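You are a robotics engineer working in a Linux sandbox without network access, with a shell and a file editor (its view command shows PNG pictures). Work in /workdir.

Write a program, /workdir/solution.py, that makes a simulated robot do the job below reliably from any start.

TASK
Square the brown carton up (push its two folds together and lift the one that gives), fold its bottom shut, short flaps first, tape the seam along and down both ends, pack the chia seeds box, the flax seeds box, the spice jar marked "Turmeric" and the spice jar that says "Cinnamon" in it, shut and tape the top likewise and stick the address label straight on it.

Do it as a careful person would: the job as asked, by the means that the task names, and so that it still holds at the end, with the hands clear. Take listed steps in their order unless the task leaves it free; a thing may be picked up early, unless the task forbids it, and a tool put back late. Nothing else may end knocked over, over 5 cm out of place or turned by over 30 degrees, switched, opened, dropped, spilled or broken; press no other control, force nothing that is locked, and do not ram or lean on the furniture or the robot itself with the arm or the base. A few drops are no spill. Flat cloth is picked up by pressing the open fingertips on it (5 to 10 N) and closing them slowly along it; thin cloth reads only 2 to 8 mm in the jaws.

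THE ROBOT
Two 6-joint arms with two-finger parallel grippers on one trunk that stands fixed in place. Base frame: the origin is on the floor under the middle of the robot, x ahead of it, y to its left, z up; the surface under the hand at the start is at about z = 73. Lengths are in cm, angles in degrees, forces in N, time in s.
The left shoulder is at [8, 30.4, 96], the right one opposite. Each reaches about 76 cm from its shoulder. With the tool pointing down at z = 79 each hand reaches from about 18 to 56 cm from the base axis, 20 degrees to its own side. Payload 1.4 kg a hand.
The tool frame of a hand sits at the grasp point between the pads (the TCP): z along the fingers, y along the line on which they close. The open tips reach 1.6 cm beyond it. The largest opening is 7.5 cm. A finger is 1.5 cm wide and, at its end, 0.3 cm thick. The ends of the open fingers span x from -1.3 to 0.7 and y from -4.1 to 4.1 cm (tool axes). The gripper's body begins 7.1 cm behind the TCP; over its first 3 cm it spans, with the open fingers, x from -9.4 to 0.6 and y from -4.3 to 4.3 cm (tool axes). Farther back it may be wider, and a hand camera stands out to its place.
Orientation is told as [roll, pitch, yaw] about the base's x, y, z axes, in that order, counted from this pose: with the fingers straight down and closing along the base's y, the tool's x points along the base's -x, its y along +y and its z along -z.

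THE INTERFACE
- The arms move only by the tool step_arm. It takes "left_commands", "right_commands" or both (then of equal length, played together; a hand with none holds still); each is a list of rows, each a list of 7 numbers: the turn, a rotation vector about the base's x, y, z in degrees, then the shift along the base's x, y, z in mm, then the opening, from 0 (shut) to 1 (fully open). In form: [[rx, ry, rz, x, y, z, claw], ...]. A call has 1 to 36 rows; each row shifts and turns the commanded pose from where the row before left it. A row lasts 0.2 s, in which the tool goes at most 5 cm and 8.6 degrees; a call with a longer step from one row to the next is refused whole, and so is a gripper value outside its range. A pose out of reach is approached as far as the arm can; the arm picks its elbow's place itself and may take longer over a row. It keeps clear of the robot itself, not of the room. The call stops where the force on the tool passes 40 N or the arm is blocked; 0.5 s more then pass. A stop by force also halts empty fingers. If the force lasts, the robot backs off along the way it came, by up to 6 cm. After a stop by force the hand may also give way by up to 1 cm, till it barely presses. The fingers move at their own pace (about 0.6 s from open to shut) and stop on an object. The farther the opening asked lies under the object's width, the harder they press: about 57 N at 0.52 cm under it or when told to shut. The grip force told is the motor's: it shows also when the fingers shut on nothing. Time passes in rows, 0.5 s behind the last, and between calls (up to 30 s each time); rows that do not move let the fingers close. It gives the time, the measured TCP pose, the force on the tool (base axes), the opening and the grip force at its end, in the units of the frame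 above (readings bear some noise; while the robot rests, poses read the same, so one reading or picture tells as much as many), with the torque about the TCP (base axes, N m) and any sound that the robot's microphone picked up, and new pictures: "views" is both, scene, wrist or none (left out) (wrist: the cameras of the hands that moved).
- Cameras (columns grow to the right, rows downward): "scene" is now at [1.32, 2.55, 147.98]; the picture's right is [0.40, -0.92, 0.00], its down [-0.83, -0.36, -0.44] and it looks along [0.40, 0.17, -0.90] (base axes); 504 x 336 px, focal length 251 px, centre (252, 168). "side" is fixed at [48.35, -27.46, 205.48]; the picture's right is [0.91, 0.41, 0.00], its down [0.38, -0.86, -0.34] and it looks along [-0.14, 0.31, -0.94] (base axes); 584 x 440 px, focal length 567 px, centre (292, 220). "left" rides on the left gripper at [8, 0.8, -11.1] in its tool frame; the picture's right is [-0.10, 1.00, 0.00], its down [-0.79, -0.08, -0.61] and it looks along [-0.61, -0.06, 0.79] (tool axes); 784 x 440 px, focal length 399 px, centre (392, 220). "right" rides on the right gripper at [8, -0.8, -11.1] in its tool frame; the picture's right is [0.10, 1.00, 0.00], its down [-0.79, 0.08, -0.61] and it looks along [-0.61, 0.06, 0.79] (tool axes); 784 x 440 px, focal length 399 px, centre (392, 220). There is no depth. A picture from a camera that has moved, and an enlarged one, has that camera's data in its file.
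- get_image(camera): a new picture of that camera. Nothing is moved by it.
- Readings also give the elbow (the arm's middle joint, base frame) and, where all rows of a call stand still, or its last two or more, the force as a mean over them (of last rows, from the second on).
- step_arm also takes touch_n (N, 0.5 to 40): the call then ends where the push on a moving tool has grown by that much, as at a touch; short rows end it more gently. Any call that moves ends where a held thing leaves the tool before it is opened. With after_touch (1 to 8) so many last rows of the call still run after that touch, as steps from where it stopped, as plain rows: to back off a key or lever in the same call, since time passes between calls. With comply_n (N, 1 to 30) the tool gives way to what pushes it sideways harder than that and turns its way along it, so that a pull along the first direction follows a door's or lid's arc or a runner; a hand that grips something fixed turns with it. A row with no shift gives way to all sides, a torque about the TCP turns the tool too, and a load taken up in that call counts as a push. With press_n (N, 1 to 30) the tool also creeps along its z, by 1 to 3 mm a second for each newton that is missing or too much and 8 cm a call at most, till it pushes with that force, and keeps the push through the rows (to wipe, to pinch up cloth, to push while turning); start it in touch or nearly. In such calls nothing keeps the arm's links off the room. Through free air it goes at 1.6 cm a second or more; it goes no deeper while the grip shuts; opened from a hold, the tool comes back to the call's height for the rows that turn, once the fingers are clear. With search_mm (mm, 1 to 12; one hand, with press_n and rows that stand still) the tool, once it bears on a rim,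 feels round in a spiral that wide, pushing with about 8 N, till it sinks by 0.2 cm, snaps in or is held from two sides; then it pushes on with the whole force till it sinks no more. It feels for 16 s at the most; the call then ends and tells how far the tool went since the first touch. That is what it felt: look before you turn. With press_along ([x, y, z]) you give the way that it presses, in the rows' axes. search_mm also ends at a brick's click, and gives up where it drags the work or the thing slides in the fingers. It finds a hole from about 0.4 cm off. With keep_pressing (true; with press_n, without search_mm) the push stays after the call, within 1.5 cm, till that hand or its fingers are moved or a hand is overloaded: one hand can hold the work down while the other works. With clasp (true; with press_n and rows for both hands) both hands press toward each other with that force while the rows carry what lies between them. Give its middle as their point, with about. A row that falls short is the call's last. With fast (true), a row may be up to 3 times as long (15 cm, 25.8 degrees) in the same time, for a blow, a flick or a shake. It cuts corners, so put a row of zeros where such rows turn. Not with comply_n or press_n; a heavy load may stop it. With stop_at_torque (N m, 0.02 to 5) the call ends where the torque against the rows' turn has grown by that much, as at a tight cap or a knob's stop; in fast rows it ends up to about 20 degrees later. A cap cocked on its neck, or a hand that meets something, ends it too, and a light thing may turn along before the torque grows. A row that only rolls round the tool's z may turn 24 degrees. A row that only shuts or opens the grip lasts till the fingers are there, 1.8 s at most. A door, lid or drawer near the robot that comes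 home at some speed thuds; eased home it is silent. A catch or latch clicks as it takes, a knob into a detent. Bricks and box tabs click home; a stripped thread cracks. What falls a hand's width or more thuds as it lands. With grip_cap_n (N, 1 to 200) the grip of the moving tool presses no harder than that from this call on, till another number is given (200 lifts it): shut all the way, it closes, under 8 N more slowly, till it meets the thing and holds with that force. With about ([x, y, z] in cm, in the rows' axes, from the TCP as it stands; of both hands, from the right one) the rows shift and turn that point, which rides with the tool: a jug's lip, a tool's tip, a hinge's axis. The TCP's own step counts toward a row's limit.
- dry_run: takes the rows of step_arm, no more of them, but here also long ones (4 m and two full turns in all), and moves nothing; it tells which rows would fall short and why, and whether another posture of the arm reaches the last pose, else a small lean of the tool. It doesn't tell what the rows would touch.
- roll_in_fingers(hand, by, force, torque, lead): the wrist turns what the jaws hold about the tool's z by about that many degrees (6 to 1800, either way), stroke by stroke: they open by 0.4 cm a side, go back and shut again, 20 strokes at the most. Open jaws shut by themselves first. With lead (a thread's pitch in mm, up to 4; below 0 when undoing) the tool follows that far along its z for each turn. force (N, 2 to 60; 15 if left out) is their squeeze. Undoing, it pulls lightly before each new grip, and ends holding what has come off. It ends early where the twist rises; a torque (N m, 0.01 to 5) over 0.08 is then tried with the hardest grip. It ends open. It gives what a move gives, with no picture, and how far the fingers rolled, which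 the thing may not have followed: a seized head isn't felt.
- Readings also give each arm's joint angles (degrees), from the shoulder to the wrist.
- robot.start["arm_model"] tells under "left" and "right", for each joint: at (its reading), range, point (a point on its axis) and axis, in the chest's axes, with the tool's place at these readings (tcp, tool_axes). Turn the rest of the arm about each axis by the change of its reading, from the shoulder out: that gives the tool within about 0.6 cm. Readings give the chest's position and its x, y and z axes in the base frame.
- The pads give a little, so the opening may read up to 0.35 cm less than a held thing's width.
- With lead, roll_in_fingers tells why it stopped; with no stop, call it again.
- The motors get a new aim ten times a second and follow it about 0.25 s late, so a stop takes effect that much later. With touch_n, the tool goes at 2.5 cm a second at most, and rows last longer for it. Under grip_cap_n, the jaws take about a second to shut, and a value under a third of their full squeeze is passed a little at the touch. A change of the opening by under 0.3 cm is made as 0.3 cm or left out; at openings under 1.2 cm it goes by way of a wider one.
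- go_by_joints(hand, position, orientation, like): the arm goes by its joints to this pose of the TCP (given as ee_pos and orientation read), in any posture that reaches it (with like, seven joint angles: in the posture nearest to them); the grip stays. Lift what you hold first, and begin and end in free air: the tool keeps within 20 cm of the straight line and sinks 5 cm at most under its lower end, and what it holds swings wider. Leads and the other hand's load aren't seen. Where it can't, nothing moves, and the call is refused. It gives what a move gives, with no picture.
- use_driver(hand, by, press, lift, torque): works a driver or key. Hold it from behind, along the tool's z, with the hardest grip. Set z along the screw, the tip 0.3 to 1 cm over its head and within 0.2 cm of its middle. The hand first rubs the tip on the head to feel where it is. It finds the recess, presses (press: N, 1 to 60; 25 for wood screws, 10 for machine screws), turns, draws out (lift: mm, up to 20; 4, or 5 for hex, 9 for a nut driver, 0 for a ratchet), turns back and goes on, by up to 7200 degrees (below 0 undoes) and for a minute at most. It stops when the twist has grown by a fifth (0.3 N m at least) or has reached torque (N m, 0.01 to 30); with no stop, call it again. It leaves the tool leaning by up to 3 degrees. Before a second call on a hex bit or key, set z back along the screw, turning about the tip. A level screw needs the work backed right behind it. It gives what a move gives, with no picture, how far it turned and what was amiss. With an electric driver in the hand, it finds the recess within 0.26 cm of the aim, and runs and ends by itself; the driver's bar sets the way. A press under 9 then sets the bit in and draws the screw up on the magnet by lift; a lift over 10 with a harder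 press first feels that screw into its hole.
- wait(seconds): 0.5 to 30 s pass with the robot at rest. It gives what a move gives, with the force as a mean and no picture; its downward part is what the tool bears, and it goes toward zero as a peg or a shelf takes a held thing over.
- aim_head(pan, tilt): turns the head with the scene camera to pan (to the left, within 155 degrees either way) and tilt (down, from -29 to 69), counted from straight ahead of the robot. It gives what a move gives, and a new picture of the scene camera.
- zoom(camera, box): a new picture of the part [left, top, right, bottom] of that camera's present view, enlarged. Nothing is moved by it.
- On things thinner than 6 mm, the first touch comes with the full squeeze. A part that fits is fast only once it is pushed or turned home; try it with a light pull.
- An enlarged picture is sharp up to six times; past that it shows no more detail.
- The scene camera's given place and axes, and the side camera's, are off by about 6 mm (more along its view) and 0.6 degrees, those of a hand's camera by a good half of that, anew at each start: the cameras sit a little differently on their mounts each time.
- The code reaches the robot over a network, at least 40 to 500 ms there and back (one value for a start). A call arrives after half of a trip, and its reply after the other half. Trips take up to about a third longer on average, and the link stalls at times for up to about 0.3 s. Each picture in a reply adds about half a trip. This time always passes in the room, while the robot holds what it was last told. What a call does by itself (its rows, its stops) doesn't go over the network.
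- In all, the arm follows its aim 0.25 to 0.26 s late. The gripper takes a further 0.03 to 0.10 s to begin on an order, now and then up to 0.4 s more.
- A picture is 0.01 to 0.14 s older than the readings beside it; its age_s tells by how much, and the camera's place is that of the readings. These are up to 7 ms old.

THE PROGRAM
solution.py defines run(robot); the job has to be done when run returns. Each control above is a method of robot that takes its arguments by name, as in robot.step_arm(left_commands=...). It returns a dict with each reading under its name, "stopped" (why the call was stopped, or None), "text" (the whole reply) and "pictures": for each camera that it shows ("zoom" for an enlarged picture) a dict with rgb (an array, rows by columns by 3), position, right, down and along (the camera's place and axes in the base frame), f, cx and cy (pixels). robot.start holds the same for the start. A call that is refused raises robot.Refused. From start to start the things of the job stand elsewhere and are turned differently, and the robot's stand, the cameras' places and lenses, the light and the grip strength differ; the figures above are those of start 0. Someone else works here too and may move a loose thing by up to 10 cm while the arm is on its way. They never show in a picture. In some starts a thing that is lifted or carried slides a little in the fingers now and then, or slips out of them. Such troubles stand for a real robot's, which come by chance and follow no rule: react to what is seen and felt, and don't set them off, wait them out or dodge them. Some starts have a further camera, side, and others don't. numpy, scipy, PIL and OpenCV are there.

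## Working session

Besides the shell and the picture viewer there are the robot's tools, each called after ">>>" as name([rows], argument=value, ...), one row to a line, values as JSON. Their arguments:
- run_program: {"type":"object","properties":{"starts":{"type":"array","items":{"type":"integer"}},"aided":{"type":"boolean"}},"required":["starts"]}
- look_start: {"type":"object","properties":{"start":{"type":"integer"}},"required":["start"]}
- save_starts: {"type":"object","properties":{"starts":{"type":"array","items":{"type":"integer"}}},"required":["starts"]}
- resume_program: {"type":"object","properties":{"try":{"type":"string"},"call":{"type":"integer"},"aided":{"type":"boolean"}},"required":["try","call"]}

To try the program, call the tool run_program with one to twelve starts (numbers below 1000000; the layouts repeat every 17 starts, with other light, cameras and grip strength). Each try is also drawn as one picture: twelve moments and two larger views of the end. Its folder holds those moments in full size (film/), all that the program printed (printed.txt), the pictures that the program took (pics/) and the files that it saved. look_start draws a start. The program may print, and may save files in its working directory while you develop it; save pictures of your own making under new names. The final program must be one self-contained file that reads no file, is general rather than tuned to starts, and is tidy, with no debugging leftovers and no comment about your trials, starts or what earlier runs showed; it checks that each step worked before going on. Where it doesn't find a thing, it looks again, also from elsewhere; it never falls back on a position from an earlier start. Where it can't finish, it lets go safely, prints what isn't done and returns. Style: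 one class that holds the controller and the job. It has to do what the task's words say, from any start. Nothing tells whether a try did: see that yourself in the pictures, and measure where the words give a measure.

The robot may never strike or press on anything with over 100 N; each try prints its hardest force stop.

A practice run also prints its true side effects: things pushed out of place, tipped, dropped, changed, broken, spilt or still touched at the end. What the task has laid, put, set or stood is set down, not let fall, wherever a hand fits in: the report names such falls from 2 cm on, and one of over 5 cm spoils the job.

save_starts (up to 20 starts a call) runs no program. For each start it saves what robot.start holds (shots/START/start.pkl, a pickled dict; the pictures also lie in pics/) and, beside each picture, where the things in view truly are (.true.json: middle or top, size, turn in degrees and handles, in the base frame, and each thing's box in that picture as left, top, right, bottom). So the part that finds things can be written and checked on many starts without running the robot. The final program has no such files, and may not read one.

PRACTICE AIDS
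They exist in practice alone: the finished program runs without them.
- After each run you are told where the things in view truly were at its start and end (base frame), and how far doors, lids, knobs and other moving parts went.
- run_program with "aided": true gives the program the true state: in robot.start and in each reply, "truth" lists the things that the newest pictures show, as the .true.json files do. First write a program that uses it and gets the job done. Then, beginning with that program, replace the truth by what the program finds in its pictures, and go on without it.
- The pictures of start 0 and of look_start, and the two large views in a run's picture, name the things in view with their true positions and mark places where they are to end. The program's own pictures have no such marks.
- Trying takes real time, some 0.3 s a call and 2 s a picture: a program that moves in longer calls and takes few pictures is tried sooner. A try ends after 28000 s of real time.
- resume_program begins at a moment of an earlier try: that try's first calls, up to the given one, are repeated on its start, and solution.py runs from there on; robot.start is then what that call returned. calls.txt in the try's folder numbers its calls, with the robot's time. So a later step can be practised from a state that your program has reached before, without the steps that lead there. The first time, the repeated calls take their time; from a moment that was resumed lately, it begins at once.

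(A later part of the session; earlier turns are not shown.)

```bash
cd /workdir && cat src/c_control.py src/h_carry.py
```

```text
class CartonPacker:
    """Controls the two arms and does the job."""

    def __init__(self, robot):
        self.robot = robot
        self.reading = robot.start
        self.random = np.random.default_rng(0)
        self.heard = ''
        self.whim = 0  # how far choices may stray from the best, so that a second try differs from the first
        # What the calibration finds: the joints' offsets and give under load, and how bases and cameras sit.
        self.errors = {hand: np.zeros(10) for hand in SIDE}
        self.base_error = {hand: np.eye(4) for hand in SIDE}
        self.mount_error = {hand: np.eye(4) for hand in SIDE}
        self.head_error = np.eye(4)
        self.head = None
        # What each arm was last told: as the controller knows it, and as pose and wrench in the room.
        self.told = {hand: self.read_pose(hand) for hand in SIDE}
        self.aim = {hand: (self.hand_pose(hand), np.zeros(6)) for hand in SIDE}
        self.opening = {hand: self.reading[hand + '_gripper_width'] for hand in SIDE}
        self.load = {hand: None for hand in SIDE}
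        # Obstacles by name, each a list of boxes.
        self.solids = {
            'table': [box(np.eye(4), (10, -120, 50), (150, 120, TABLE))],
            'robot': [box(np.eye(4), (-30, -43, 80), (17.3, 43, 89.5)), box(np.eye(4), (-14, -5, 88), (0, 5, 145)),
                      box(np.eye(4), (-14, -11, 139), (7, 11, 160))],
            'room': [box(np.eye(4), (-30, 68, 50), (150, 120, 200)), box(np.eye(4), (80, -120, 50), (150, 120, 200))],
            'unknown': [box(np.eye(4), (10, -120, 50), (150, 120, 83)), box(np.eye(4), (62, -12, 50), (99, 60, 105))]}
        self.carton = None
        self.things = {}
        self.wood = None
        self.table_edge = None
        self.gun_home = None
        self.label_plan = None
        self.packed = {}

    # ------------------------------------------------------------ readings and kinematics

    def call(self, name, **arguments):
        reply = getattr(self.robot, name)(**arguments)
        if 'left_ee_pos' in reply:
            self.reading = reply
        self.heard += ''.join(line for line in reply['text'].splitlines() if line.startswith('heard'))
        return reply

    def read_pose(self, hand):
        rotation = Rotation.from_euler('xyz', self.reading[hand + '_orientation'], degrees=True).as_matrix()
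        return pose(rotation @ DOWN, self.reading[hand + '_ee_pos'])

    @staticmethod
    def joint_error(hand, angles, errors):
        return errors[:6] + np.r_[0, errors[6:10], 0] * own_weight(hand, angles)

    def hand_angles(self, hand):
        angles = inverse(hand, self.read_pose(hand))[0]
        return angles + self.joint_error(hand, angles, self.errors[hand])

    def pose_at(self, hand, angles):
        return self.base_error[hand] @ forward(hand, angles)[0]

    def hand_pose(self, hand):
        """Where the hand truly is."""
        return self.pose_at(hand, self.hand_angles(hand))

    def fingertip(self, hand):
        return apply(self.hand_pose(hand), TIP * Z)

    def width(self, hand):
        return self.reading[hand + '_gripper_width']

    def solve(self, hand, frames):
        """True joint angles for poses, and their margin to the limits and to full stretch in degrees."""
        angles, slack = inverse(hand, np.linalg.inv(self.base_error[hand]) @ frames)
        read = angles - self.errors[hand][:6]
        margin = np.minimum(read - LOWER - (0, 0, 0, 0, 6, 0), UPPER - (0, 0, 0, 0, 6, 0) - read).min(-1)
        return angles, np.minimum(margin, 8 * slack)

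    def aimed_angles(self, hand):
        return self.solve(hand, self.aim[hand][0])[0]

    # ------------------------------------------------------------ keeping clear

    def balls(self, hand, angles=None, opening=None):
        angles = self.aimed_angles(hand) if angles is None else angles
        opening = self.opening[hand] if opening is None else opening
        load = self.load[hand]['balls'] if self.load[hand] else np.zeros((0, 4))
        centres, radii = arm_balls(hand, angles, opening, load)
        return apply(self.base_error[hand], centres), radii

    def obstacles(self, without=()):
        solids = dict(self.solids)
        if self.carton and 'carton' not in without:
            solids.update({name: [panel] for name, panel in carton_panels(self.carton).items()})
            solids['packed'] = [goods_solid(name in JARS, self.carton['frame'] @ place) for name, place in self.packed.items()]
        return [solid for name, group in solids.items() if name not in without for solid in group]

    def clearance(self, hand, angles, obstacles, opening=None, tips=0, other=None):
        """The room around an arm in each posture; so many balls from each fingertip up do not count.

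        other holds the other arm's balls, as it stands if left out; () leaves that arm out.
        """
        centres, radii = self.balls(hand, angles, opening)
        centres, radii = centres[..., 2 * tips:, :], radii[2 * tips:]
        room = np.full(centres.shape[:-2], 9.)
        flat = centres.reshape(-1, 3)
        low, high = flat.min(0) - 9, flat.max(0) + 9
        for solid in obstacles:
            extent = corners(solid).reshape(-1, 3)
            if (extent.max(0) > low).all() and (extent.min(0) < high).all():
                room = np.minimum(room, (box_distance(centres[..., :-2, :], solid) - radii[:-2]).min(-1))
        other = self.along(OTHER[hand], self.aim[OTHER[hand]][0]) if other is None else other
        own = (centres[..., -4:, :], radii[-4:] - .5)
        pairs = [(centres[..., :-13, :], radii[:-13], *own)] + ([(centres, widened(radii), *other)] if other else [])
        for mine, my_radii, theirs, their_radii in pairs:
            square = ((mine**2).sum(-1)[..., :, None] + (theirs**2).sum(-1)[..., None, :]
                      - 2 * mine @ np.swapaxes(theirs, -1, -2))
            gaps = np.sqrt(np.maximum(square, 0)) - my_radii[:, None] - their_radii
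            room = np.minimum(room, gaps.min((-1, -2)) - .5)
        return room

    def rate(self, hand, candidates, obstacles, **options):
        """How comfortably the arm passes each row of poses: below 0 it cannot, 1 is ample."""
        angles, margin = self.solve(hand, candidates)
        jump = abs(np.diff(angles, axis=1)).max((1, 2), initial=0)
        rating = np.minimum(np.minimum((margin.min(1) - 1) / 8, (100 - jump) / 20), 1.)
        hopeful = np.flatnonzero(rating > -.5)
        for part in np.array_split(hopeful, len(hopeful) * candidates.shape[1] // 1500 + 1):
            if len(part):
                room = self.clearance(hand, angles[part], obstacles, **options).min(1)
                rating[part] = np.minimum(rating[part], room / 1.2)
        return rating

    def permitted(self, ways):
        """Whether the controller, which has its own measure of the robot's bulk, would let hands follow ways."""
        rows, lead_in, length = {}, 8, max(map(len, ways.values()))
        for hand, way in ways.items():
            frames = self.commands(hand, [with_wrench(waypoint) for waypoint in (*way, *[way[-1]] * (length - len(way)))])
            approach = forward(hand, np.linspace(*inverse(hand, np.array([self.told[hand], frames[0]]))[0], lead_in))[0]
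            rows[hand + '_commands'] = [[*row, .5] for row in steps_between(np.concatenate([approach, frames])).tolist()]
        short = re.findall(r'fall short: row ([\d, ]+)', self.call('dry_run', **rows)['text'])
        return all(int(numbers.split()[-1]) < lead_in for numbers in short)

    def best(self, what, rating, cost=0, ways_of=None):
        """The index of the best of the rated ways to do something; ways_of gives the hands' ways for a dry run."""
        merit, rating = rating - cost + self.whim * self.random.uniform(size=len(rating)), rating.copy()
        for _ in range(40):
            if rating.max() <= -.15:
                break
            index = int(np.argmax(np.where(rating > min(.2, rating.max() - .05), merit, -np.inf)))
            if ways_of is None or self.permitted(ways_of(index)):
                return index
            rating[index] = -1
        raise Trouble('found no way to ' + what)

    def best_plan(self, what, plans):
        return plans[self.best(what, *np.array([(plan['rating'], plan['cost']) for plan in plans]).T)]

    def choose(self, what, hand, candidates, obstacles, cost=0, ways_of=None, **options):
        return candidates[self.best(what, self.rate(hand, candidates, obstacles, **options), cost, ways_of)]

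    def along(self, hand, frames, opening=None):
        """An arm's balls at each of some poses."""
        centres, radii = self.balls(hand, self.solve(hand, frames)[0], opening)
        return centres, widened(radii)

    def plan(self, hand, start, goal, obstacles):
        """Joint angles at the corners of a free way (two trees of postures grown towards each other)."""
        weights = np.array([.7, .7, .6, .4, .35, .25])
        ends = np.array([start, goal])
        end_room = self.clearance(hand, ends, obstacles) - .25

        def free(a, b):
            steps = int(np.linalg.norm((b - a) * weights) / 1.2) + 2
            way = a + (b - a) * np.linspace(0, 1, steps)[:, None]
            from_ends = np.linalg.norm((way[:, None] - ends) * weights, axis=-1)
            needed = np.minimum((end_room + .12 * np.maximum(from_ends - 2, 0)).min(1), 2.5)
            return (self.clearance(hand, way, obstacles) >= needed).all()

        way = [start, goal] if free(start, goal) else None
        trees = [[[start]], [[goal]]]
        low, high = LOWER + self.errors[hand][:6] + 8, UPPER + self.errors[hand][:6] - 8
        for attempt in range(1500):
            if way:
                break
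            grown, met = trees[attempt % 2], trees[1 - attempt % 2]
            spread = self.random.uniform(8, 50)
            wish = start + (goal - start) * self.random.uniform() + self.random.normal(0, spread, 6) + (0, -10, 0, 0, 0, 0)
            wish = np.clip(wish, low + (0, 0, 15, 0, 8, 0), high - (0, 0, 0, 0, 8, 0))
            branch = min(grown, key=lambda b: np.linalg.norm((b[-1] - wish) * weights))
            wish = branch[-1] + (wish - branch[-1]) * min(1, 35 / np.linalg.norm((wish - branch[-1]) * weights))
            if free(branch[-1], wish):
                grown.append(branch + [wish])
                for twig in sorted(met, key=lambda b: np.linalg.norm((b[-1] - wish) * weights))[:2]:
                    if free(wish, twig[-1]):
                        way = (grown[-1] + twig[::-1])[::-1 if attempt % 2 else 1]
                        break
        if not way:
            raise Trouble(f'found no free way for the {hand} arm')
        for _ in range(12 if len(way) > 2 else 0):
            a, b = np.sort(self.random.uniform(-.5, len(way) - .5, 2)).clip(0, len(way) - 1)
            first, last = (way[int(t)] + (way[math.ceil(t)] - way[int(t)]) * (t % 1) for t in (a, b))
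            if math.ceil(b) - int(a) > 1 and free(first, last):
                way = way[:math.ceil(a)] + [first, last] + way[int(b) + 1:]
        return way

    # ------------------------------------------------------------ moving

    def follow(self, ways, step=2., hold=1, openings=None, **options):
        """Leads hands through waypoints, each a pose or (pose, wrench that the hand exerts about its TCP).

        The joints are soft, so a wrench is made by aiming each joint as far beyond its place as it will give.
        """
        traces = {hand: [self.aim[hand]] for hand in ways}
        for waypoints in zip(*ways.values()):
            legs, count = {}, 1
            for hand, waypoint in zip(ways, waypoints):
                first, pushed = traces[hand][-1]
                last, push = with_wrench(waypoint)
                turned, moved = between(first, last), last[:3, 3] - first[:3, 3]
                legs[hand] = first, pushed, turned, moved, push - pushed
                effort = np.linalg.norm((push - pushed) * (1, 1, 1, .05, .05, .05))
                count = max(count, math.ceil(np.linalg.norm(moved) / step + effort / 2.5 - 1e-6),
                            math.ceil(np.linalg.norm(turned) / min(7, 3 + 2 * step) + effort / 5 - 1e-6))
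            for hand, (first, pushed, turned, moved, more) in legs.items():
                traces[hand] += [(pose(spin(turned * t) @ first[:3, :3], first[:3, 3] + moved * t), pushed + more * t)
                                 for t in np.arange(1, count + 1) / count]
        self.opening.update(openings or {})
        targets = {hand: self.commands(hand, trace[1:] + trace[-1:] * hold) for hand, trace in traces.items()}
        reply = self.send(targets, options)
        self.aim.update({hand: trace[-1] for hand, trace in traces.items()})
        return reply

    def commands(self, hand, trace):
        """The poses to tell the controller so that the hand takes the poses and exerts the wrenches."""
        frames, wrenches = np.array([t[0] for t in trace]), np.array([t[1] for t in trace])
        angles, margin = self.solve(hand, frames)
        if margin.min() < -10:
            raise Trouble(f'the {hand} arm cannot reach that far')
        if self.load[hand]:
            lift = self.load[hand]['weight'] * Z
            wrenches[:, :3] += lift
            wrenches[:, 3:] += np.cross(frames[:, :3, :3] @ self.load[hand]['centre'], lift)
        angles = angles + joint_torques(hand, angles, wrenches) / STIFFNESS \
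            - self.joint_error(hand, angles, self.errors[hand])
        return forward(hand, np.clip(angles, LOWER + (.5, .5, 16, .5, 2, .5), UPPER - (.5, .5, .5, .5, 2, .5)))[0]

    def send(self, targets, options):
        """Turns the poses into rows and plays them."""
        moves = {hand: steps_between(np.array([self.told[hand], *frames])) for hand, frames in targets.items()}
        splits = np.max([np.maximum(np.linalg.norm(move[:, :3], axis=1) / 8.4, np.linalg.norm(move[:, 3:], axis=1) / 49)
                         for move in moves.values()], 0).astype(int) + 1
        rows = {hand: [[*row, min(1., self.opening[hand] / FULL_OPENING)]
                       for row in np.repeat(move / splits[:, None], splits, 0).round(5).tolist()]
                for hand, move in moves.items()}
        total = int(splits.sum())
        for part in np.array_split(np.arange(total), math.ceil(total / 36)):
            reply = self.call('step_arm', **{hand + '_commands': rows[hand][part[0]:part[-1] + 1] for hand in rows},
                              **options)
            if reply['stopped'] or 'out of reach' in reply['text']:
                for hand in rows:
                    self.stay(hand)
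                raise Trouble('an arm was stopped: ' + str(reply['stopped'] or 'out of reach'))
        self.told.update({hand: frames[-1] for hand, frames in targets.items()})
        return reply

    def stay(self, hand):
        """Tells a stopped arm to stay where it is, so that its aim is known again."""
        self.told[hand], self.aim[hand] = self.read_pose(hand), (self.hand_pose(hand), np.zeros(6))
        with contextlib.suppress(self.robot.Refused):
            self.call('go_by_joints', hand=hand, position=self.reading[hand + '_ee_pos'],
                      orientation=self.reading[hand + '_orientation'], like=self.reading[hand + '_joint angles'])

    def move(self, hand, *waypoints, opening=None, **options):
        return self.follow({hand: waypoints}, openings=None if opening is None else {hand: opening}, **options)

    def grip(self, hand, opening, hold=3, **options):
        return self.move(hand, self.aim[hand], opening=opening, hold=hold, **options)

    def steer(self, hand, frames, step=1.):
        """Leads a hand through poses, the first in free air, and makes up at each for its lag. Returns that correction."""
        correction = np.eye(4)
        for frame, limit in zip(frames, itertools.chain([3], itertools.repeat(1.4))):
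            self.move(hand, frame @ correction, step=step, hold=2)
            lag = np.linalg.inv(self.hand_pose(hand)) @ frame
            self.note('steer', frame[:3, :3] @ lag[:3, 3], between(self.hand_pose(hand), frame))
            if np.linalg.norm(apply(lag, TIP * Z) - TIP * Z) > limit:
                raise Trouble(f'something is in the way of the {hand} hand')
            correction = correction @ lag
        return correction

    def travel(self, hand, goal, opening=None, without=(), **options):
        """Takes a hand to a pose round all that is in its way."""
        if opening is not None and abs(opening - self.opening[hand]) > .05:
            self.grip(hand, opening, hold=1)
        angles = self.solve(hand, goal)[0]
        way = self.plan(hand, self.aimed_angles(hand), angles, self.obstacles(without))
        frames = []
        for a, b in zip(way, way[1:]):
            fine = self.pose_at(hand, a + (b - a) * np.linspace(0, 1, 12)[:, None])
            count = max(np.linalg.norm(np.diff(fine[:, :3, 3], axis=0), axis=1).sum() / 3.4,
                        np.linalg.norm(between(fine[:-1], fine[1:]), axis=1).sum() / 6, abs(b - a).max() / 7)
            if count > .01:
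                speeds = np.r_[.5, np.ones(math.ceil(count) - 1), .5]
                frames += list(self.pose_at(hand, a + (b - a) * (np.cumsum(speeds) / speeds.sum())[:, None]))
        return self.move(hand, *frames, goal, step=4.5, **options)

    def park(self, *hands):
        for hand in hands or SIDE:
            goal = standing(20, 55 * SIDE[hand], 60 * SIDE[hand], 100) @ pose(DOWN)
            if not np.allclose(goal, self.aim[hand][0], atol=.01):
                self.travel(hand, goal, hold=0)


    # ------------------------------------------------------------ moving the carton between two fingertips

    def carry_carton(self, frames, axle, squeeze=6., bias=0.):
        """Takes the carton through poses with a fingertip on each end wall, so that it is free to swing about them.

        axle is their middle in the carton's frame; bias sets them off in opposite senses to keep an open tube square.
        """
        frames = np.concatenate([frames[:1], frames[:1], frames, frames[-1:], frames[-1:]])
        gaps = np.r_[3.5, 2.2, np.full(len(frames) - 4, .25), 2.2, 3.5]
        lifts = np.r_[4, np.zeros(len(frames) - 2), 4]
        panels = moving_panels([dict(self.carton, frame=frame) for frame in frames])
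        obstacles = self.obstacles(['carton']) + list(panels.values())
        yaws = np.unwrap(yaw_of(frames), period=360)
        lean, slant, roll, lag = grid([25, 38, 50, 62], [-.2, .15, .5], np.arange(0, 360, 30), [0, .4])
        ways, other = {}, ()
        for hand in ('left', 'right'):
            end = -SIDE[hand]
            points = axle + np.outer(end * (LENGTH / 2 + BOARD + gaps), X) + end * bias * Y
            tips = (frames[:, :3, :3] @ points[..., None])[..., 0] + frames[:, :3, 3] + np.outer(lifts, Z)
            along = np.column_stack([-end * sin(lean), slant, -cos(lean)])
            grips = tool(along, -Y, np.zeros(3)) @ turn(Z, roll)
            headings = yaws - np.outer(lag, yaws - yaws[np.abs(wrap(yaws + 90)).argmin()])
            cost = abs(lean - 38) / 40 + abs(slant - .15) + abs(sin(roll)) / 3 + lag / 2
            ways[hand] = self.choose('take hold of the carton', hand, shift(tips) @ turn(Z, headings) @ grips[:, None],
                                     obstacles, cost, opening=0, tips=6, other=other)
            other = self.along(hand, ways[hand], 0)
        for hand, way in ways.items():
            self.travel(hand, way[0], 0, hold=0)
        self.confirm_carton()
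        pushes = {hand: [pushing(pose, SIDE[hand] * squeeze * frame[:3, 0]) for pose, frame in zip(way[2:-2], frames[2:-2])]
                  for hand, way in ways.items()}
        self.follow({hand: way[1:3] for hand, way in ways.items()}, step=.8)
        self.follow({hand: way[:1] for hand, way in pushes.items()}, hold=2)
        self.follow(pushes, step=1.2, hold=2)
        self.follow({hand: way[-3:] for hand, way in ways.items()}, step=1)

    def tumble_carton(self, place, **options):
        """Tips the standing carton a quarter turn away from the robot and sets it down at a place (x, y)."""
        start = self.carton['frame']
        panels = np.concatenate([corners(panel) for panel in carton_solids(self.carton)])
        ahead = np.cross(Z, start[:3, 0])
        reach, height = ((panels - start[:3, 3]) @ ahead).max(), start[2, 3] - TABLE
        level = turn(Z, wrap(-90 - yaw_of(start))) @ start
        x, y = place
        pivots = [min(start[0, 3] + reach, 55)] * 6 + [x - height] * 5
        tilts = [0, 10, 20, 30, 40, 50, 50, 60, 70, 80, 90]
        frames = [shift(-.3 * Z * (tilt > 0)) @ resting(self.carton, turn(Y, tilt) @ level, pivot - reach * cos(tilt) + height * sin(tilt), y)
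                  for pivot, tilt in zip(pivots, tilts)]
        frames = [start, shift(.5 * Z) @ start, shift(.5 * Z) @ frames[0], *frames[1:6],
                  shift(1.8 * Z) @ frames[5], shift(1.8 * Z) @ frames[6], *frames[6:]]
        self.carry_carton(np.array(frames), -3.5 * ahead @ start[:3, :3], **options)
        self.carton = tipped(dict(self.carton, frame=level), x, y)

    # ------------------------------------------------------------ holding the carton by a flap

    def flap_grips(self, hand, wall, states, gap, aside=0., brush=0.):
        """Rows of poses that take an upper flap between the fingers, go with it through states and leave it.

        The hand comes in so far aside of the flap's first place, and may brush other flaps by so much.
        Returns the rows, their rating and where they grip.
        """
        half = (WIDTH if wall % 2 else LENGTH) / 2
        place, depth, lean, side = grid(np.linspace(2 - half, half - 2, 9), [3.7, 4.5, 5.2], np.arange(-75, 76, 7.5), [1, -1])
        along = np.outer(sin(lean), X) - np.outer(cos(lean), Z)
        middle = np.column_stack([place, np.full(len(place), -BOARD / 2), depth])
        grips = tool(along, np.cross(np.outer(side, Y), along), middle + TIP * along)
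        flap = box(np.eye(4), (-half, -BOARD, -HEIGHT), (half, 0, FLAP))
        free = (box_distance(apply(grips, HAND_BALLS[:, :3]), flap) - HAND_BALLS[:, 3]).min(1) > .4
        backs = np.arange(3, 14, .5)
        drawn = apply(grips[:, None] @ shift(-backs[:, None] * Z), FINGER_BALLS[:, :2] @ np.array([X, Z]))
        back = backs[((box_distance(drawn, flap) - FINGER_BALLS[:, 2]).min(-1) < 1).sum(1).clip(0, len(backs) - 1)]
        states = [states[0], states[0], *states, states[-1], states[-1]]
        flaps = np.array([flap_frame(state, wall, state['upper'][wall]) for state in states])
        flaps[:2] = flaps[:2] @ shift(aside * Y)
        ways = flaps @ grips[free, None]
        ways[:, [0, -1]] = ways[:, [0, -1]] @ shift(-back[free, None, None] * Z)
        panels = [panel for name, panel in moving_panels(states).items() if name != ('upper', wall)]
        openings = np.r_[gap, gap, np.full(len(states) - 4, BOARD), 2, 2]
        rating = self.rate(hand, ways, self.obstacles(['carton']), opening=openings, tips=4)
        hopeful = rating > -.2
        rating[hopeful] = np.minimum(rating[hopeful], self.rate(hand, ways[hopeful], panels, opening=openings, tips=4, other=()) + brush)
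        return ways, rating, place[free], depth[free], lean[free]

    def take_flap(self, hand, way, gap):
        self.travel(hand, way[0], gap, hold=0)
        self.confirm_carton()
        self.move(hand, way[1], step=1.2)
        self.move(hand, way[2], opening=0, step=.3, hold=5, grip_cap_n=25)
        if not .08 < self.width(hand) < .7:
            self.leave_flap(hand, way[1::-1], gap)
            raise Trouble('did not get hold of the flap')

    def leave_flap(self, hand, way, gap=2.):
        self.move(hand, way[-2], step=1, hold=0)
        self.grip(hand, gap, hold=2)
        self.move(hand, way[-1], step=1.5, hold=0)

    def stand_up(self, x, y, yaw):
        """Lifts the lying carton by its uppermost near flap and stands it on its far end."""
        start = self.carton['frame']
        wall = FAR if start[2, 1] > 0 else NEAR
        twist = wrap(yaw - yaw_of(start))
        share = np.linspace(0, 1, 10)
        middles = start[:2, 3] + np.outer(share**2, (x, y) - start[:2, 3])
        frames = [shift(1.5 * Z) @ resting(self.carton, turn(Z, twist * t**2) @ turn(start[:3, 0], -90 * t) @ start, *middle)
                  for t, middle in zip(share, middles)]
        states = [dict(self.carton, frame=frame) for frame in (*frames[1:], shift(-1.7 * Z) @ frames[-1])]
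        for bend in (10, 15, 20):
            bent = dict(self.carton, upper=self.carton['upper'] - bend * np.eye(4)[wall])
            ways, rating, along, depth, _ = self.flap_grips('left', wall, [bent, *states], 3.4, 4.5 * sin(bend))
            if rating.max() > .3:
                break
        way = ways[self.best('stand the carton up', rating, abs(along) / 20 + depth / 5, lambda k: {'left': ways[k]})]
        self.take_flap('left', way, 3.4)
        self.move('left', *way[3:-2], step=1.5, hold=2)
        self.carton = dict(self.carton, frame=shift(.2 * Z) @ states[-1]['frame'])
        self.leave_flap('left', way)

    def free_place(self, x, y, yaw):
        """The place nearest to a wished one at which the carton stands clear of the trays and the table's edge."""
        u, v = grid(np.linspace(-1, 1, 7), np.linspace(-1, 1, 7))
        rim = np.column_stack([u * (LENGTH / 2 + BOARD), v * (WIDTH / 2 + BOARD), 0 * u])
        places = np.column_stack(grid(x + np.arange(-4, 12, .5), y + np.arange(-14, 10, .5), [yaw]))
        room = np.minimum(self.floor_room(places, rim), apply(standing(*places.T), rim)[..., 0].min(1) - self.table_edge)
        return places[np.argmin(np.linalg.norm(places[:, :2] - (x, y), axis=1) + 20 * np.maximum(2.2 - room, 0))]

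    def place_carton(self, x, y, yaw):
        """Leads the standing carton to a place by one of its long flaps."""
        for attempt in range(5):
            start = self.carton['frame']
            gap, twist = np.array([x, y, start[2, 3]]) - start[:3, 3], wrap(yaw - yaw_of(start), 180)
            if np.linalg.norm(gap) < 1.3 + .4 * attempt and abs(twist) < 5 + 1.5 * attempt:
                self.face_carton(yaw)
                return
            holds = []
            for share in 1, .6, .35:
                frames = [shift(t * gap) @ turn(Z, t * twist, start[:3, 3]) @ start for t in np.linspace(0, share, 6)]
                states = [dict(self.carton, frame=frame) for frame in frames]
                for hand, wall in itertools.product(SIDE, (NEAR, FAR)):
                    ways, rating, along, depth, _ = self.flap_grips(hand, wall, states, 2.6)
                    holds.append((np.minimum(rating, .6).max() + share / 3, hand, states, ways, rating, abs(along) / 20 + depth / 5))
                if max(hold[0] for hold in holds) > .6:
                    break
            _, hand, states, ways, rating, cost = max(holds, key=lambda hold: hold[0])
            way = ways[self.best('move the carton', rating, cost, lambda k: {hand: ways[k]})]
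            self.take_flap(hand, way, 2.6)
            self.move(hand, *shift(.3 * Z) @ way[3:-2], step=1, hold=2)
            self.carton = states[-1]
            self.leave_flap(hand, way)
            self.check_carton(flaps=8 * (self.carton['upper'] > 10))
        raise Trouble('could not bring the carton to its place')

    def face_carton(self, yaw):
        """Names the standing carton's walls so that its yaw is near the given one."""
        carton = self.carton
        if abs(wrap(yaw_of(carton['frame']) - yaw)) > 90:
            self.carton = dict(moved(carton, yaw=180), upper=np.roll(carton['upper'], 2), lower=np.roll(carton['lower'], 2))
```

```bash
cd /workdir && cat src/j_tape.py src/f_survey.py
```

```text
    # ------------------------------------------------------------ taping

    def roller_way(self, path):
        """Waypoints for the gun. A row has the roller's place along the seam and over it, the tilt and the push."""
        along, over, tilt, push_along, push_up = np.array(path, float).T
        top, held = carton_top(self.carton), self.load['right']['frame']
        frames = (top @ shift(np.outer(along, X) + np.outer(over, Z)) @ turn(Y, tilt) @ pose(np.column_stack([-Z, X, -Y]))
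                  @ shift(-ROLLER) @ np.linalg.inv(held))
        pushes = np.outer(push_along, top[:3, 0]) + np.outer(push_up, Z)
        return [pushing(frame, push, apply(held, ROLLER)) for frame, push in zip(frames, pushes)]

    def roller_place(self):
        """Where the roller is along the seam, across it and over it."""
        return apply(np.linalg.inv(carton_top(self.carton)) @ self.hand_pose('right') @ self.load['right']['frame'], ROLLER)

    def gun_sweep(self, way):
        """The balls that the right arm and the gun pass through on a way."""
        centres, radii = self.along('right', np.array([frame for frame, _ in way]))
        return centres.reshape(-1, 3), np.tile(radii, len(way))

    def hold_long_flaps(self, other):
        """Presses both long flaps shut with the left fingers near the seam's left end. Returns their pose."""
        angles, openings = np.array([45, 60, 75, 90]), [7.5, 7.5, 6.8, 4.9, 3.8, 3.4]
        heights = np.r_[9, 6, 4.6 * cos(angles) + .1]
        lean, side = grid([35, 45, 55], [1, -1])
        grips = tool(np.outer(sin(lean), X) - np.outer(cos(lean), Z), -np.outer(side, X), np.zeros(3))
        aside = 3.2 * (sin(self.carton['upper'][NEAR]) - sin(self.carton['upper'][FAR]))
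        tips = np.column_stack([np.full(6, -5), aside * np.array([1, 1, 1, .5, 0, 0]), heights])
        way = self.choose('hold the long flaps', 'left', carton_top(self.carton) @ shift(tips) @ grips[:, None],
                          self.obstacles(['carton']), abs(lean - 45) / 20, opening=np.array(openings), other=other)
        self.travel('left', way[0], FULL_OPENING, hold=0)
        self.move('left', way[1], step=1.2)
        for frame, angle, opening in zip(way[2:], angles, openings[2:]):
            self.move('left', pushing(frame, -16 * sin(angle) * Z), opening=opening)
        picture = self.look(corners(slab(carton_top(self.carton), (LENGTH, WIDTH), FLAP)))
        if any(flute_angle(picture, self.carton, wall) is not None for wall in (NEAR, FAR)):
            raise Trouble('the long flaps did not shut')
        self.carton, = self.with_flaps([90], NEAR, FAR)
        return way[-1]

    def hold_edge(self, gun_way):
        """Moves the left fingertips from the seam to the far edge of the carton's top, and presses there. Returns their pose."""
        place, lean, heading, roll = grid([-6, -2, 2, 6], [30, 45, 58], [-90, -65, -40, -15, 10], [0, 45, -45, 90, -90, 180])
        ahead = np.column_stack([cos(heading), sin(heading), 0 * heading])
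        grips = tool(ahead * sin(lean)[:, None] - np.outer(cos(lean), Z), -ahead, np.outer(place, X) + (WIDTH / 2 - .9) * Y)
        ways = carton_top(self.carton) @ shift([(0, 0, 3.5), (0, 0, .3)]) @ (grips @ turn(Z, roll))[:, None]
        cost = abs(lean - 30) / 40 + abs(place) / 15 + abs(sin(roll)) / 5
        above, down = self.choose('steady the carton', 'left', ways, self.obstacles(), cost,
                                  lambda k: {'left': [pushing(ways[k, 1], -16 * Z)] * len(gun_way) + [ways[k, 0]], 'right': gun_way},
                                  opening=0, tips=4, other=self.gun_sweep(gun_way))
        seam = self.aim['left'][0]
        self.move('left', seam, shift(3.5 * Z) @ seam)
        self.travel('left', above, 0, hold=0)
        self.move('left', down, pushing(down, -16 * Z), step=1)
        return down

    def roll_tape(self, path, backing=None, **options):
        """Leads the roller along a path, against the left hand's hold if given."""
        ways = {'right': self.roller_way(path)}
        if backing is not None:
            along = carton_top(self.carton)[:3, 0]
            ways['left'] = [pushing(backing, -16 * Z - .7 * row[3] * along) for row in path]
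        self.heard = ''
        self.follow(ways, **{'step': .6, 'hold': 2, **options})
        self.note('roll', self.roller_place(), self.heard.replace('heard:', '')[:24])
        if np.linalg.norm(self.roller_place()[::2] - path[-1][:2]) > 2.8:
            raise Trouble('the roller got stuck')

    def cross_edge(self, wall, backing):
        """Takes the roller from the right end wall, which it has felt at a place along the seam, on to the top."""
        on, clear = ROLLER_RADIUS, max(wall, ROLLER_END) + .7
        self.roll_tape([(wall, -.4, 5, 0, 0), (clear, -.4, 5, 0, 0)], backing, step=.8)
        for inside in wall - 2.7, wall - 4:
            self.roll_tape([(clear, 2, 5, 0, 0), (inside, 2, 5, 0, 0), (inside, on - .7, 5, 0, 0)], step=.8)
            if self.roller_place()[0] < wall - 2:
                break
        self.roll_tape([(inside - 1, on, 5, 0, -6)])
        if self.roller_place()[2] < .1:
            raise Trouble('the roller slipped off the edge')

    def tape_seam(self):
        """Runs tape up the right end wall, along the seam and down the left end wall, and cuts it there."""
        end, on, low = ROLLER_END, ROLLER_RADIUS, -5.3
        up = [(end + 2, low, 5, 0, 0), (end, low, 5, 0, 0), (end, low, 5, -5, 0), (end, -.4, 5, -5, 0)]
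        over = [(end + .7, 2, 5, 0, 0), (end - 3, on, 5, 0, -6), (1, on, 0, 0, -6)]
        along = [(-4, on, -20, 0, -6), (-7, on, -45, 0, -6), (-8.3, on, -58, 0, -5)]
        down = [(-8.5, 1.3, -58, 0, 0), (-end - .5, 1.3, -58, 0, 0), (-end - .6, -1.2, -58, 0, 0),
                (-end, -1.2, -58, 0, 0), (-end, -1.2, -58, 5, 0), (-end, low, -58, 5, 0)]
        cut = [(-end, low, tilt, 5, 0) for tilt in (-38, -31, -24, -17)]
        away = [(-end - 3, low + 1, -38, 0, 0), (-end - 3, 4, -38, 0, 0)]
        self.travel('right', self.roller_way([(end + 5.5, -3, 5, 0, 0)])[0][0], hold=3)
        self.measure_gun()
        backing = self.hold_long_flaps(self.gun_sweep(self.roller_way(up + over)))
        self.roll_tape(up[:1], step=1.5)
        self.roll_tape(up[1:3], backing, hold=3)
        self.roll_tape(up[3:], backing)
        self.cross_edge(self.roller_place()[0], backing)
        self.roll_tape(over[-1:])
        backing = self.hold_edge(self.roller_way(over[-1:] + along + down + cut[:2] + away))
        self.roll_tape(along, backing)
        self.roll_tape(down[:3], backing)
        self.roll_tape(down[3:5], backing, hold=3)
        self.roll_tape(down[5:], backing)
        for row in cut:
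            self.roll_tape([row], backing)
            if 'snap' in self.heard:
                break
        self.roll_tape([(*row[:3], 0, 0), *away], backing, step=1.5, hold=0)
        self.move('left', backing, shift(4 * Z) @ backing, hold=0)
        self.park('left')

    def is_taped(self):
        """Whether the flaps lie shut and the seam and the end wall that the head sees show the colour of tape."""
        if self.carton['upper'][[NEAR, FAR]].min() < 78:
            return False
        top = carton_top(self.carton)
        self.clear_view(corners(slab(top, (LENGTH + 2, WIDTH), 0)))
        picture = self.look(corners(box(top, (-12, -8, -6), (12, 8, 0))), 4)

        def blueness(points):
            return tones(sample(picture['rgb'], project(picture, apply(top, points))[None])[0])[:, 1]

        def strip(across):
            return blueness(np.column_stack(grid(np.linspace(-8, 8, 17), across, [-.3])))

        def tail(across):
            return blueness(np.column_stack(grid([-LENGTH / 2 - BOARD], across, np.linspace(-1.2, -3.6, 5))))

        self.note('tape', np.array([np.median(part(across)) for part in (strip, tail) for across in ([-.8, .8], [-5, 5])]))
        return all(np.mean(part([-.8, .8]) < np.median(part([-5, 5])) - .3) > .7 for part in (strip, tail))

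    def tape_shut(self):
        """Tapes the seam, lays the gun down and looks whether the tape holds the flaps."""
        if not self.is_taped():
            self.shut_long_flaps()
            self.fetch_gun()
            self.tape_seam()
            self.lay_gun(self.things['tape gun'])
            self.check_carton(*self.with_flaps([42], NEAR, FAR), skew=0, flaps=(6, 0, 6, 0))
            if not self.is_taped():
                raise Trouble('the tape does not hold the seam')
        self.carton['upper'] = np.full(4, 90.)

    # ------------------------------------------------------------ finding things

    def take_tone_of_wood(self, picture):
        image = top_view(picture, table_grid((24, -70), (72, 45), .5, TABLE))
        self.wood = np.nanmedian(image[abs(image[..., 1] - np.nanpercentile(image[..., 1], 30)) < .06], 0)

    def find_furniture(self, picture):
        """The trays, the table's near edge and the card that stands behind the goods."""
        points = table_grid((16, -80), (80, 60), .5, TABLE + .3)
        image = top_view(picture, points)
        paleness = self.paleness(image)
        bare = (abs(paleness[:, abs(points[0, :, 1] + 18) < 12] - .1) < .4).mean(1) > .6
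        self.table_edge = points[np.flatnonzero(~bare[:50]).max(initial=0) + 1, 0, 0]
        on_table = np.isfinite(paleness) & (points[..., 0] > self.table_edge)
        places = best_places(np.where(on_table, (abs(paleness - .1) > .45) - .5, -.3), points, TRAY_SIZE, 6, 1.5)
        fits = [fit_model([picture], tray_model, place, (1.5, 1.5, 4)) for place in places if 25 < place[0] < 64]
        self.solids['trays'] = []
        for side in (1, -1):
            values, quality = max((fit for fit in fits if side * (fit[0][1] + 18) > 0), key=lambda f: f[1], default=(0, 0))
            if quality < .25:
                raise Trouble('did not find the trays')
            self.solids['trays'] += tray_model(values)[1]
        off_trays = np.min([box_distance(points, tray) for tray in self.solids['trays']], 0) > 1
        bright = (paleness > .7) & (image[..., 0] > self.wood[0] - .1) & off_trays & (abs(points[..., 1] - 12) < 18)
        bright = cv2.morphologyEx((bright & (points[..., 0] > 50)).astype(np.uint8), cv2.MORPH_OPEN, np.ones((3, 3)))
        foot = points[bright.argmax(0), np.arange(bright.shape[1])][bright.any(0)]
        self.solids['card'] = []
        if len(foot) > 20:
            half = len(foot) // 2
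            steps = foot[half:2 * half] - foot[:half]
            slope = np.median(steps[:, 0] / steps[:, 1])
            frame = standing(np.median(foot[:, 0] - slope * foot[:, 1]), 0, -math.degrees(math.atan(slope)))
            self.solids['card'] = [box(frame, (-.5, foot[0, 1] - 3, 0), (25, 50, 30))]

    def find_flat_carton(self, picture):
        self.take_tone_of_wood(picture)
        points = table_grid((18, -60), (76, 20), .4, TABLE + .8)
        paleness = self.paleness(top_view(picture, points))
        evidence = np.where(paleness > .65, -.1, paleness.clip(-.2, .4))
        guesses = [(x - WIDTH / 2 * cos(yaw - half_turn), y - WIDTH / 2 * sin(yaw - half_turn), yaw - half_turn)
                   for x, y, yaw in best_places(evidence, points, (LENGTH + WIDTH, HEIGHT + 2 * FLAP), 2)
                   for half_turn in (0, 180)]
        values, quality = fit_best([picture], lambda v: outline(carton_solids(lying_carton(*v, 2))), guesses,
                                   (1, 1, 4), keep=2)
        if quality < .2:
            raise Trouble('did not find the carton')
        self.carton = lying_carton(*values, 2)

    def find_gun(self, picture):
        points = table_grid((18, -80), (76, -20), .4, GUN_LEVEL)
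        orange = (self.paleness(top_view(picture, points)) < -.6).astype(np.float32)
        (x, y, _), = best_places(orange, points, (11, 11), 1, yaws=[0])
        guesses = [(*(x, y) - apply(turn(Z, yaw), ROLL)[:2], yaw) for yaw in range(-60, 61, 12)]
        values, quality = fit_best([picture], lying_gun_model, guesses, (1.5, 1.5, 5))
        if quality < .35:
            raise Trouble('did not find the tape gun')
        self.things['tape gun'] = values
        self.solids['tape gun'] = gun_solids(standing(*values, GUN_LEVEL))

    def floor_at(self, x, y):
        """The level on which things stand at these places."""
        points = np.stack(np.broadcast_arrays(x, y, TRAY_FLOOR), -1)
        return np.where(box_distance(points.reshape(-1, 3), self.solids['trays'][0]) < 0, TRAY_FLOOR, TABLE).reshape(np.shape(x))

    def place_of(self, name):
        """A frame in the middle of a thing's foot."""
        x, y, yaw = self.things[name]
        return standing(x, y, yaw, self.floor_at(x, y))

    def model_of(self, name, near):
        floor = self.floor_at(*near[:2])
        return lambda values: THINGS[name][2](values, floor)

    def note_thing(self, name, values):
        self.things[name] = values
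        self.solids[name] = (self.model_of(name, values)(values)[1] if name == 'label'
                             else [goods_solid(name in JARS, self.place_of(name))])

    def find_thing(self, name, picture):
        """Looks for one of the goods, or for the label, on and around their tray."""
        level, tone, model, yaws = THINGS[name]
        tray = self.solids['trays'][0]
        middle = tray[0][:2, 3]
        points = table_grid(middle - 28, middle + 28, .5, level)
        off_tray = box_distance(points * (1, 1, 0) + TABLE * Z, tray)
        image = cv2.GaussianBlur(top_view(picture, points), (0, 0), 1.4)
        image -= np.median(image[(off_tray < .1) & (abs(self.paleness(image) - 1) < .3)], 0)
        points, image = points[off_tray < 6], image[off_tray < 6]
        washed_out = np.outer([1, .8, .6], tone)[:, None]
        likeness = -.5 * np.nan_to_num(np.linalg.norm((image - washed_out) * (.4, 1, 2), axis=-1).min(0), nan=1)
        others = [solid for other in (*THINGS, 'card') if other != name for solid in self.solids.get(other, [])]
        for solid in others:
            likeness[box_distance(points - Z, solid) < 1] = -1
        points, likeness = points[likeness > -.3], likeness[likeness > -.3]
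        if not len(points):
            raise Trouble('did not find the ' + name)
        scores = np.array([scan(picture, model, np.r_[middle, yaw], points - (*middle, level)) for yaw in yaws]) + likeness
        found = []
        for _ in range(4):
            k, i = np.unravel_index(scores.argmax(), scores.shape)
            scores[abs(wrap(np.subtract(yaws, yaws[k]), len(yaws) * 15))[:, None] + 20 * np.linalg.norm(points - points[i], axis=1) < 45] = -9
            values, quality = fit_model([dict(picture, solids=others)], self.model_of(name, points[i]),
                                        (*points[i, :2], yaws[k]), (.6, .6, 8), (.3, .15, .08))
            found.append((quality + likeness[i], values))
        quality, values = max(found, key=lambda fit: fit[0])
        if quality < .1:
            raise Trouble('did not find the ' + name)
        self.note_thing(name, values)

    def survey(self):
        """Looks the table over, calibrates cameras and arms, and finds everything."""
        self.head = self.call('aim_head', pan=-5, tilt=63)['pictures']['scene']
        self.park()
        reference = self.overview()
        self.search(self.find_flat_carton, reference, WORK_SPOT)
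        views = self.hand_views('left', WORK_SPOT) + self.hand_views('right', WORK_SPOT)
        self.calibrate(reference, views)
        self.find_all(seen_from(reference, camera_pose(reference) @ self.head_error))
        self.solids['unknown'] = []
        self.calibrate(reference, views, self.touch_table('left') + self.touch_table('right'))
        self.find_all(self.overview())

    def find_all(self, picture):
        self.search(self.find_flat_carton, picture, WORK_SPOT)
        self.find_furniture(picture)
        self.search(self.find_gun, picture, self.solids['trays'][1][0][:3, 3])
        self.find_things(THINGS, picture)

    def find_things(self, names, picture):
        for name in names:
            self.search(lambda view: self.find_thing(name, view), picture, self.solids['trays'][0][0][:3, 3])

    def look(self, points, scale=3):
        """A picture of the points from the head that knows what hides them."""
        balls = [self.balls(hand, self.hand_angles(hand), self.width(hand)) for hand in SIDE]
        return dict(self.photo(points, scale), balls=tuple(np.concatenate(part) for part in zip(*balls)))

    def clear_view(self, points):
        """Takes the arms out of the head's sight of the points."""
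        for hand in SIDE:
            centres, radii = self.balls(hand)
            if hidden(self.head['position'], points, [], (centres, radii + 1.5)).any():
                self.park(hand)

    def for_carton(self, picture):
        """The picture with what else stands in it, and a likeness for each pixel: 1 for card or tape, -1 for the table."""
        others = [solid for name in (*THINGS, 'tape gun') for solid in self.solids[name]]
        image = cv2.GaussianBlur(tones(picture['rgb']), (0, 0), 1)
        likeness = np.interp(self.paleness(image), (-.8, -.55, -.4, .08, .2, .62, .8), (1, 0, -1, -1, 1, 1, -.1))
        likeness *= np.interp(image[..., 0] - np.median(image[..., 0]), (-1, -.5), (0, 1))
        likeness = cv2.morphologyEx(likeness.astype(np.float32), cv2.MORPH_OPEN, np.ones((4, 4)))
        off_table = box(np.eye(4), (10, -90, TABLE - .1), (self.table_edge + .5, 60, TABLE))
        return dict(picture, solids=others, likeness=likeness * uncovered(picture) * ~silhouette(picture, [off_table, *others]))

    @staticmethod
    def fit_carton(picture, carton, reach=2., turned=4., skew=3., flaps=0.):
        """Corrects a state's pose, skew and upper flaps, which may be off by so much. Returns how well it fits, and it."""
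        def changed(values):
            return dict(moved(carton, (*values[:2], 0), values[2]), skew=carton['skew'] + values[3],
                        upper=carton['upper'] + values[4:])

        def model(values):
            return outline(carton_solids(changed(values)))

        steps = np.arange(-2 * reach, 2 * reach + .1, .6)
        offsets = np.column_stack(grid(steps, steps, [0]))
        guesses = []
        for yaw in np.linspace(-2, 2, 2 * int(turned / 2) + 1) * turned:
            scores = scan(picture, model, np.r_[0, 0, yaw, np.zeros(5)], offsets)
            guess = np.r_[offsets[scores.argmax(), :2], yaw, np.zeros(5)]
            guesses.append((scores.max() + overlap(picture, model(guess)[1]) / 2, guess))
        guesses = [guess for _, guess in sorted(guesses, key=lambda guess: -guess[0])[:3]] + [np.zeros(8)]
        spread = np.r_[.8, .8, 3, skew, np.broadcast_to(flaps, 4)] + .01
        values, _ = fit_best([picture], model, guesses, spread, keep=2)
        for wall in () if lying(carton) else (NEAR, FAR):
            angle = flute_angle(picture, changed(values), wall)
            if angle is not None:
                values[4 + wall], spread[4 + wall] = angle - carton['upper'][wall], .01
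        values, quality = fit_model([picture], model, values, spread / 8, (.08,))
        return quality + overlap(picture, model(values)[1]), changed(values)

    def find_carton(self, *states):
        """Searches the table for the carton, which is in one of some states or in a variant of them."""
        self.park()
        picture = self.for_carton(self.look(corners(box(np.eye(4), (18, -46, TABLE), (72, 16, TABLE + 20)))))
        coarse, guesses = shrunk(picture, 3), []
        for state in itertools.chain(*map(variants, states)):
            state = moved(state, (WORK_SPOT - state['frame'][:3, 3]) * (1, 1, 0))
            state = moved(state, slide_over(coarse, carton_solids(state)))
            turns = [moved(state, yaw=yaw) for yaw in range(-90, 90, 10)]
            turns = [moved(turned, slide_over(coarse, carton_solids(turned))) for turned in turns]
            guesses += sorted(((overlap(coarse, carton_solids(turned)), turned) for turned in turns), key=lambda g: -g[0])[:2]
        fits = [self.fit_carton(picture, guess, .6, 2.5, 7 * (guess['lower'].min() < 80), 12 * (not lying(guess)))
                for _, guess in sorted(guesses, key=lambda guess: -guess[0])[:8]]
        quality, carton = max(fits, key=lambda fit: fit[0])
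        self.note('SEARCH', quality, carton)
        if quality < .9:
            raise Trouble('lost sight of the carton')
        self.carton = carton

    def check_carton(self, *others, **spreads):
        """Measures the carton. If it is not as expected it is searched for, also in other states."""
        points = np.concatenate([corners(solid) for solid in carton_solids(self.carton)])
        self.clear_view(points)
        picture = self.for_carton(self.look(points + (points - points.mean(0)) * .25))
        quality, carton = self.fit_carton(picture, self.carton, **spreads)
        self.note('m', quality, carton)
        if quality > 1.04:
            self.carton = carton
        else:
            self.find_carton(self.carton, *others)

    def confirm(self, name, solids, model):
        """Makes sure, with the hands already near, that a thing has not been moved. Returns the picture."""
        picture = self.look(np.concatenate([corners(solid) for solid in solids]))
        picture['balls'] = picture['balls'][0], picture['balls'][1] + .3
        picture['solids'] = [solid for other in (*THINGS, 'tape gun') if other != name for solid in self.solids[other]]
        _, quality = fit_model([picture], lambda v: model(shift((*v, 0))), (0, 0), (.3, .3), (.18, .08))
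        seen = edge_points(picture, model, np.eye(4), .08)[2]
        self.note('confirm', name, quality * (seen + 10) / (seen + 1e-9), int(seen))
        if seen > 60 and quality < .12 * seen / (seen + 10):
            raise Trouble(f'the {name} is no longer where it was')
        return picture

    def confirm_carton(self):
        def model(change):
            return outline(carton_solids(dict(self.carton, frame=change @ self.carton['frame'])))

        solids = carton_solids(self.carton)
        share = overlap(self.for_carton(self.confirm('carton', solids, model)), solids)
        self.note('overlap', share)
        if share < .35:
            raise Trouble('the carton is no longer where it was')
```

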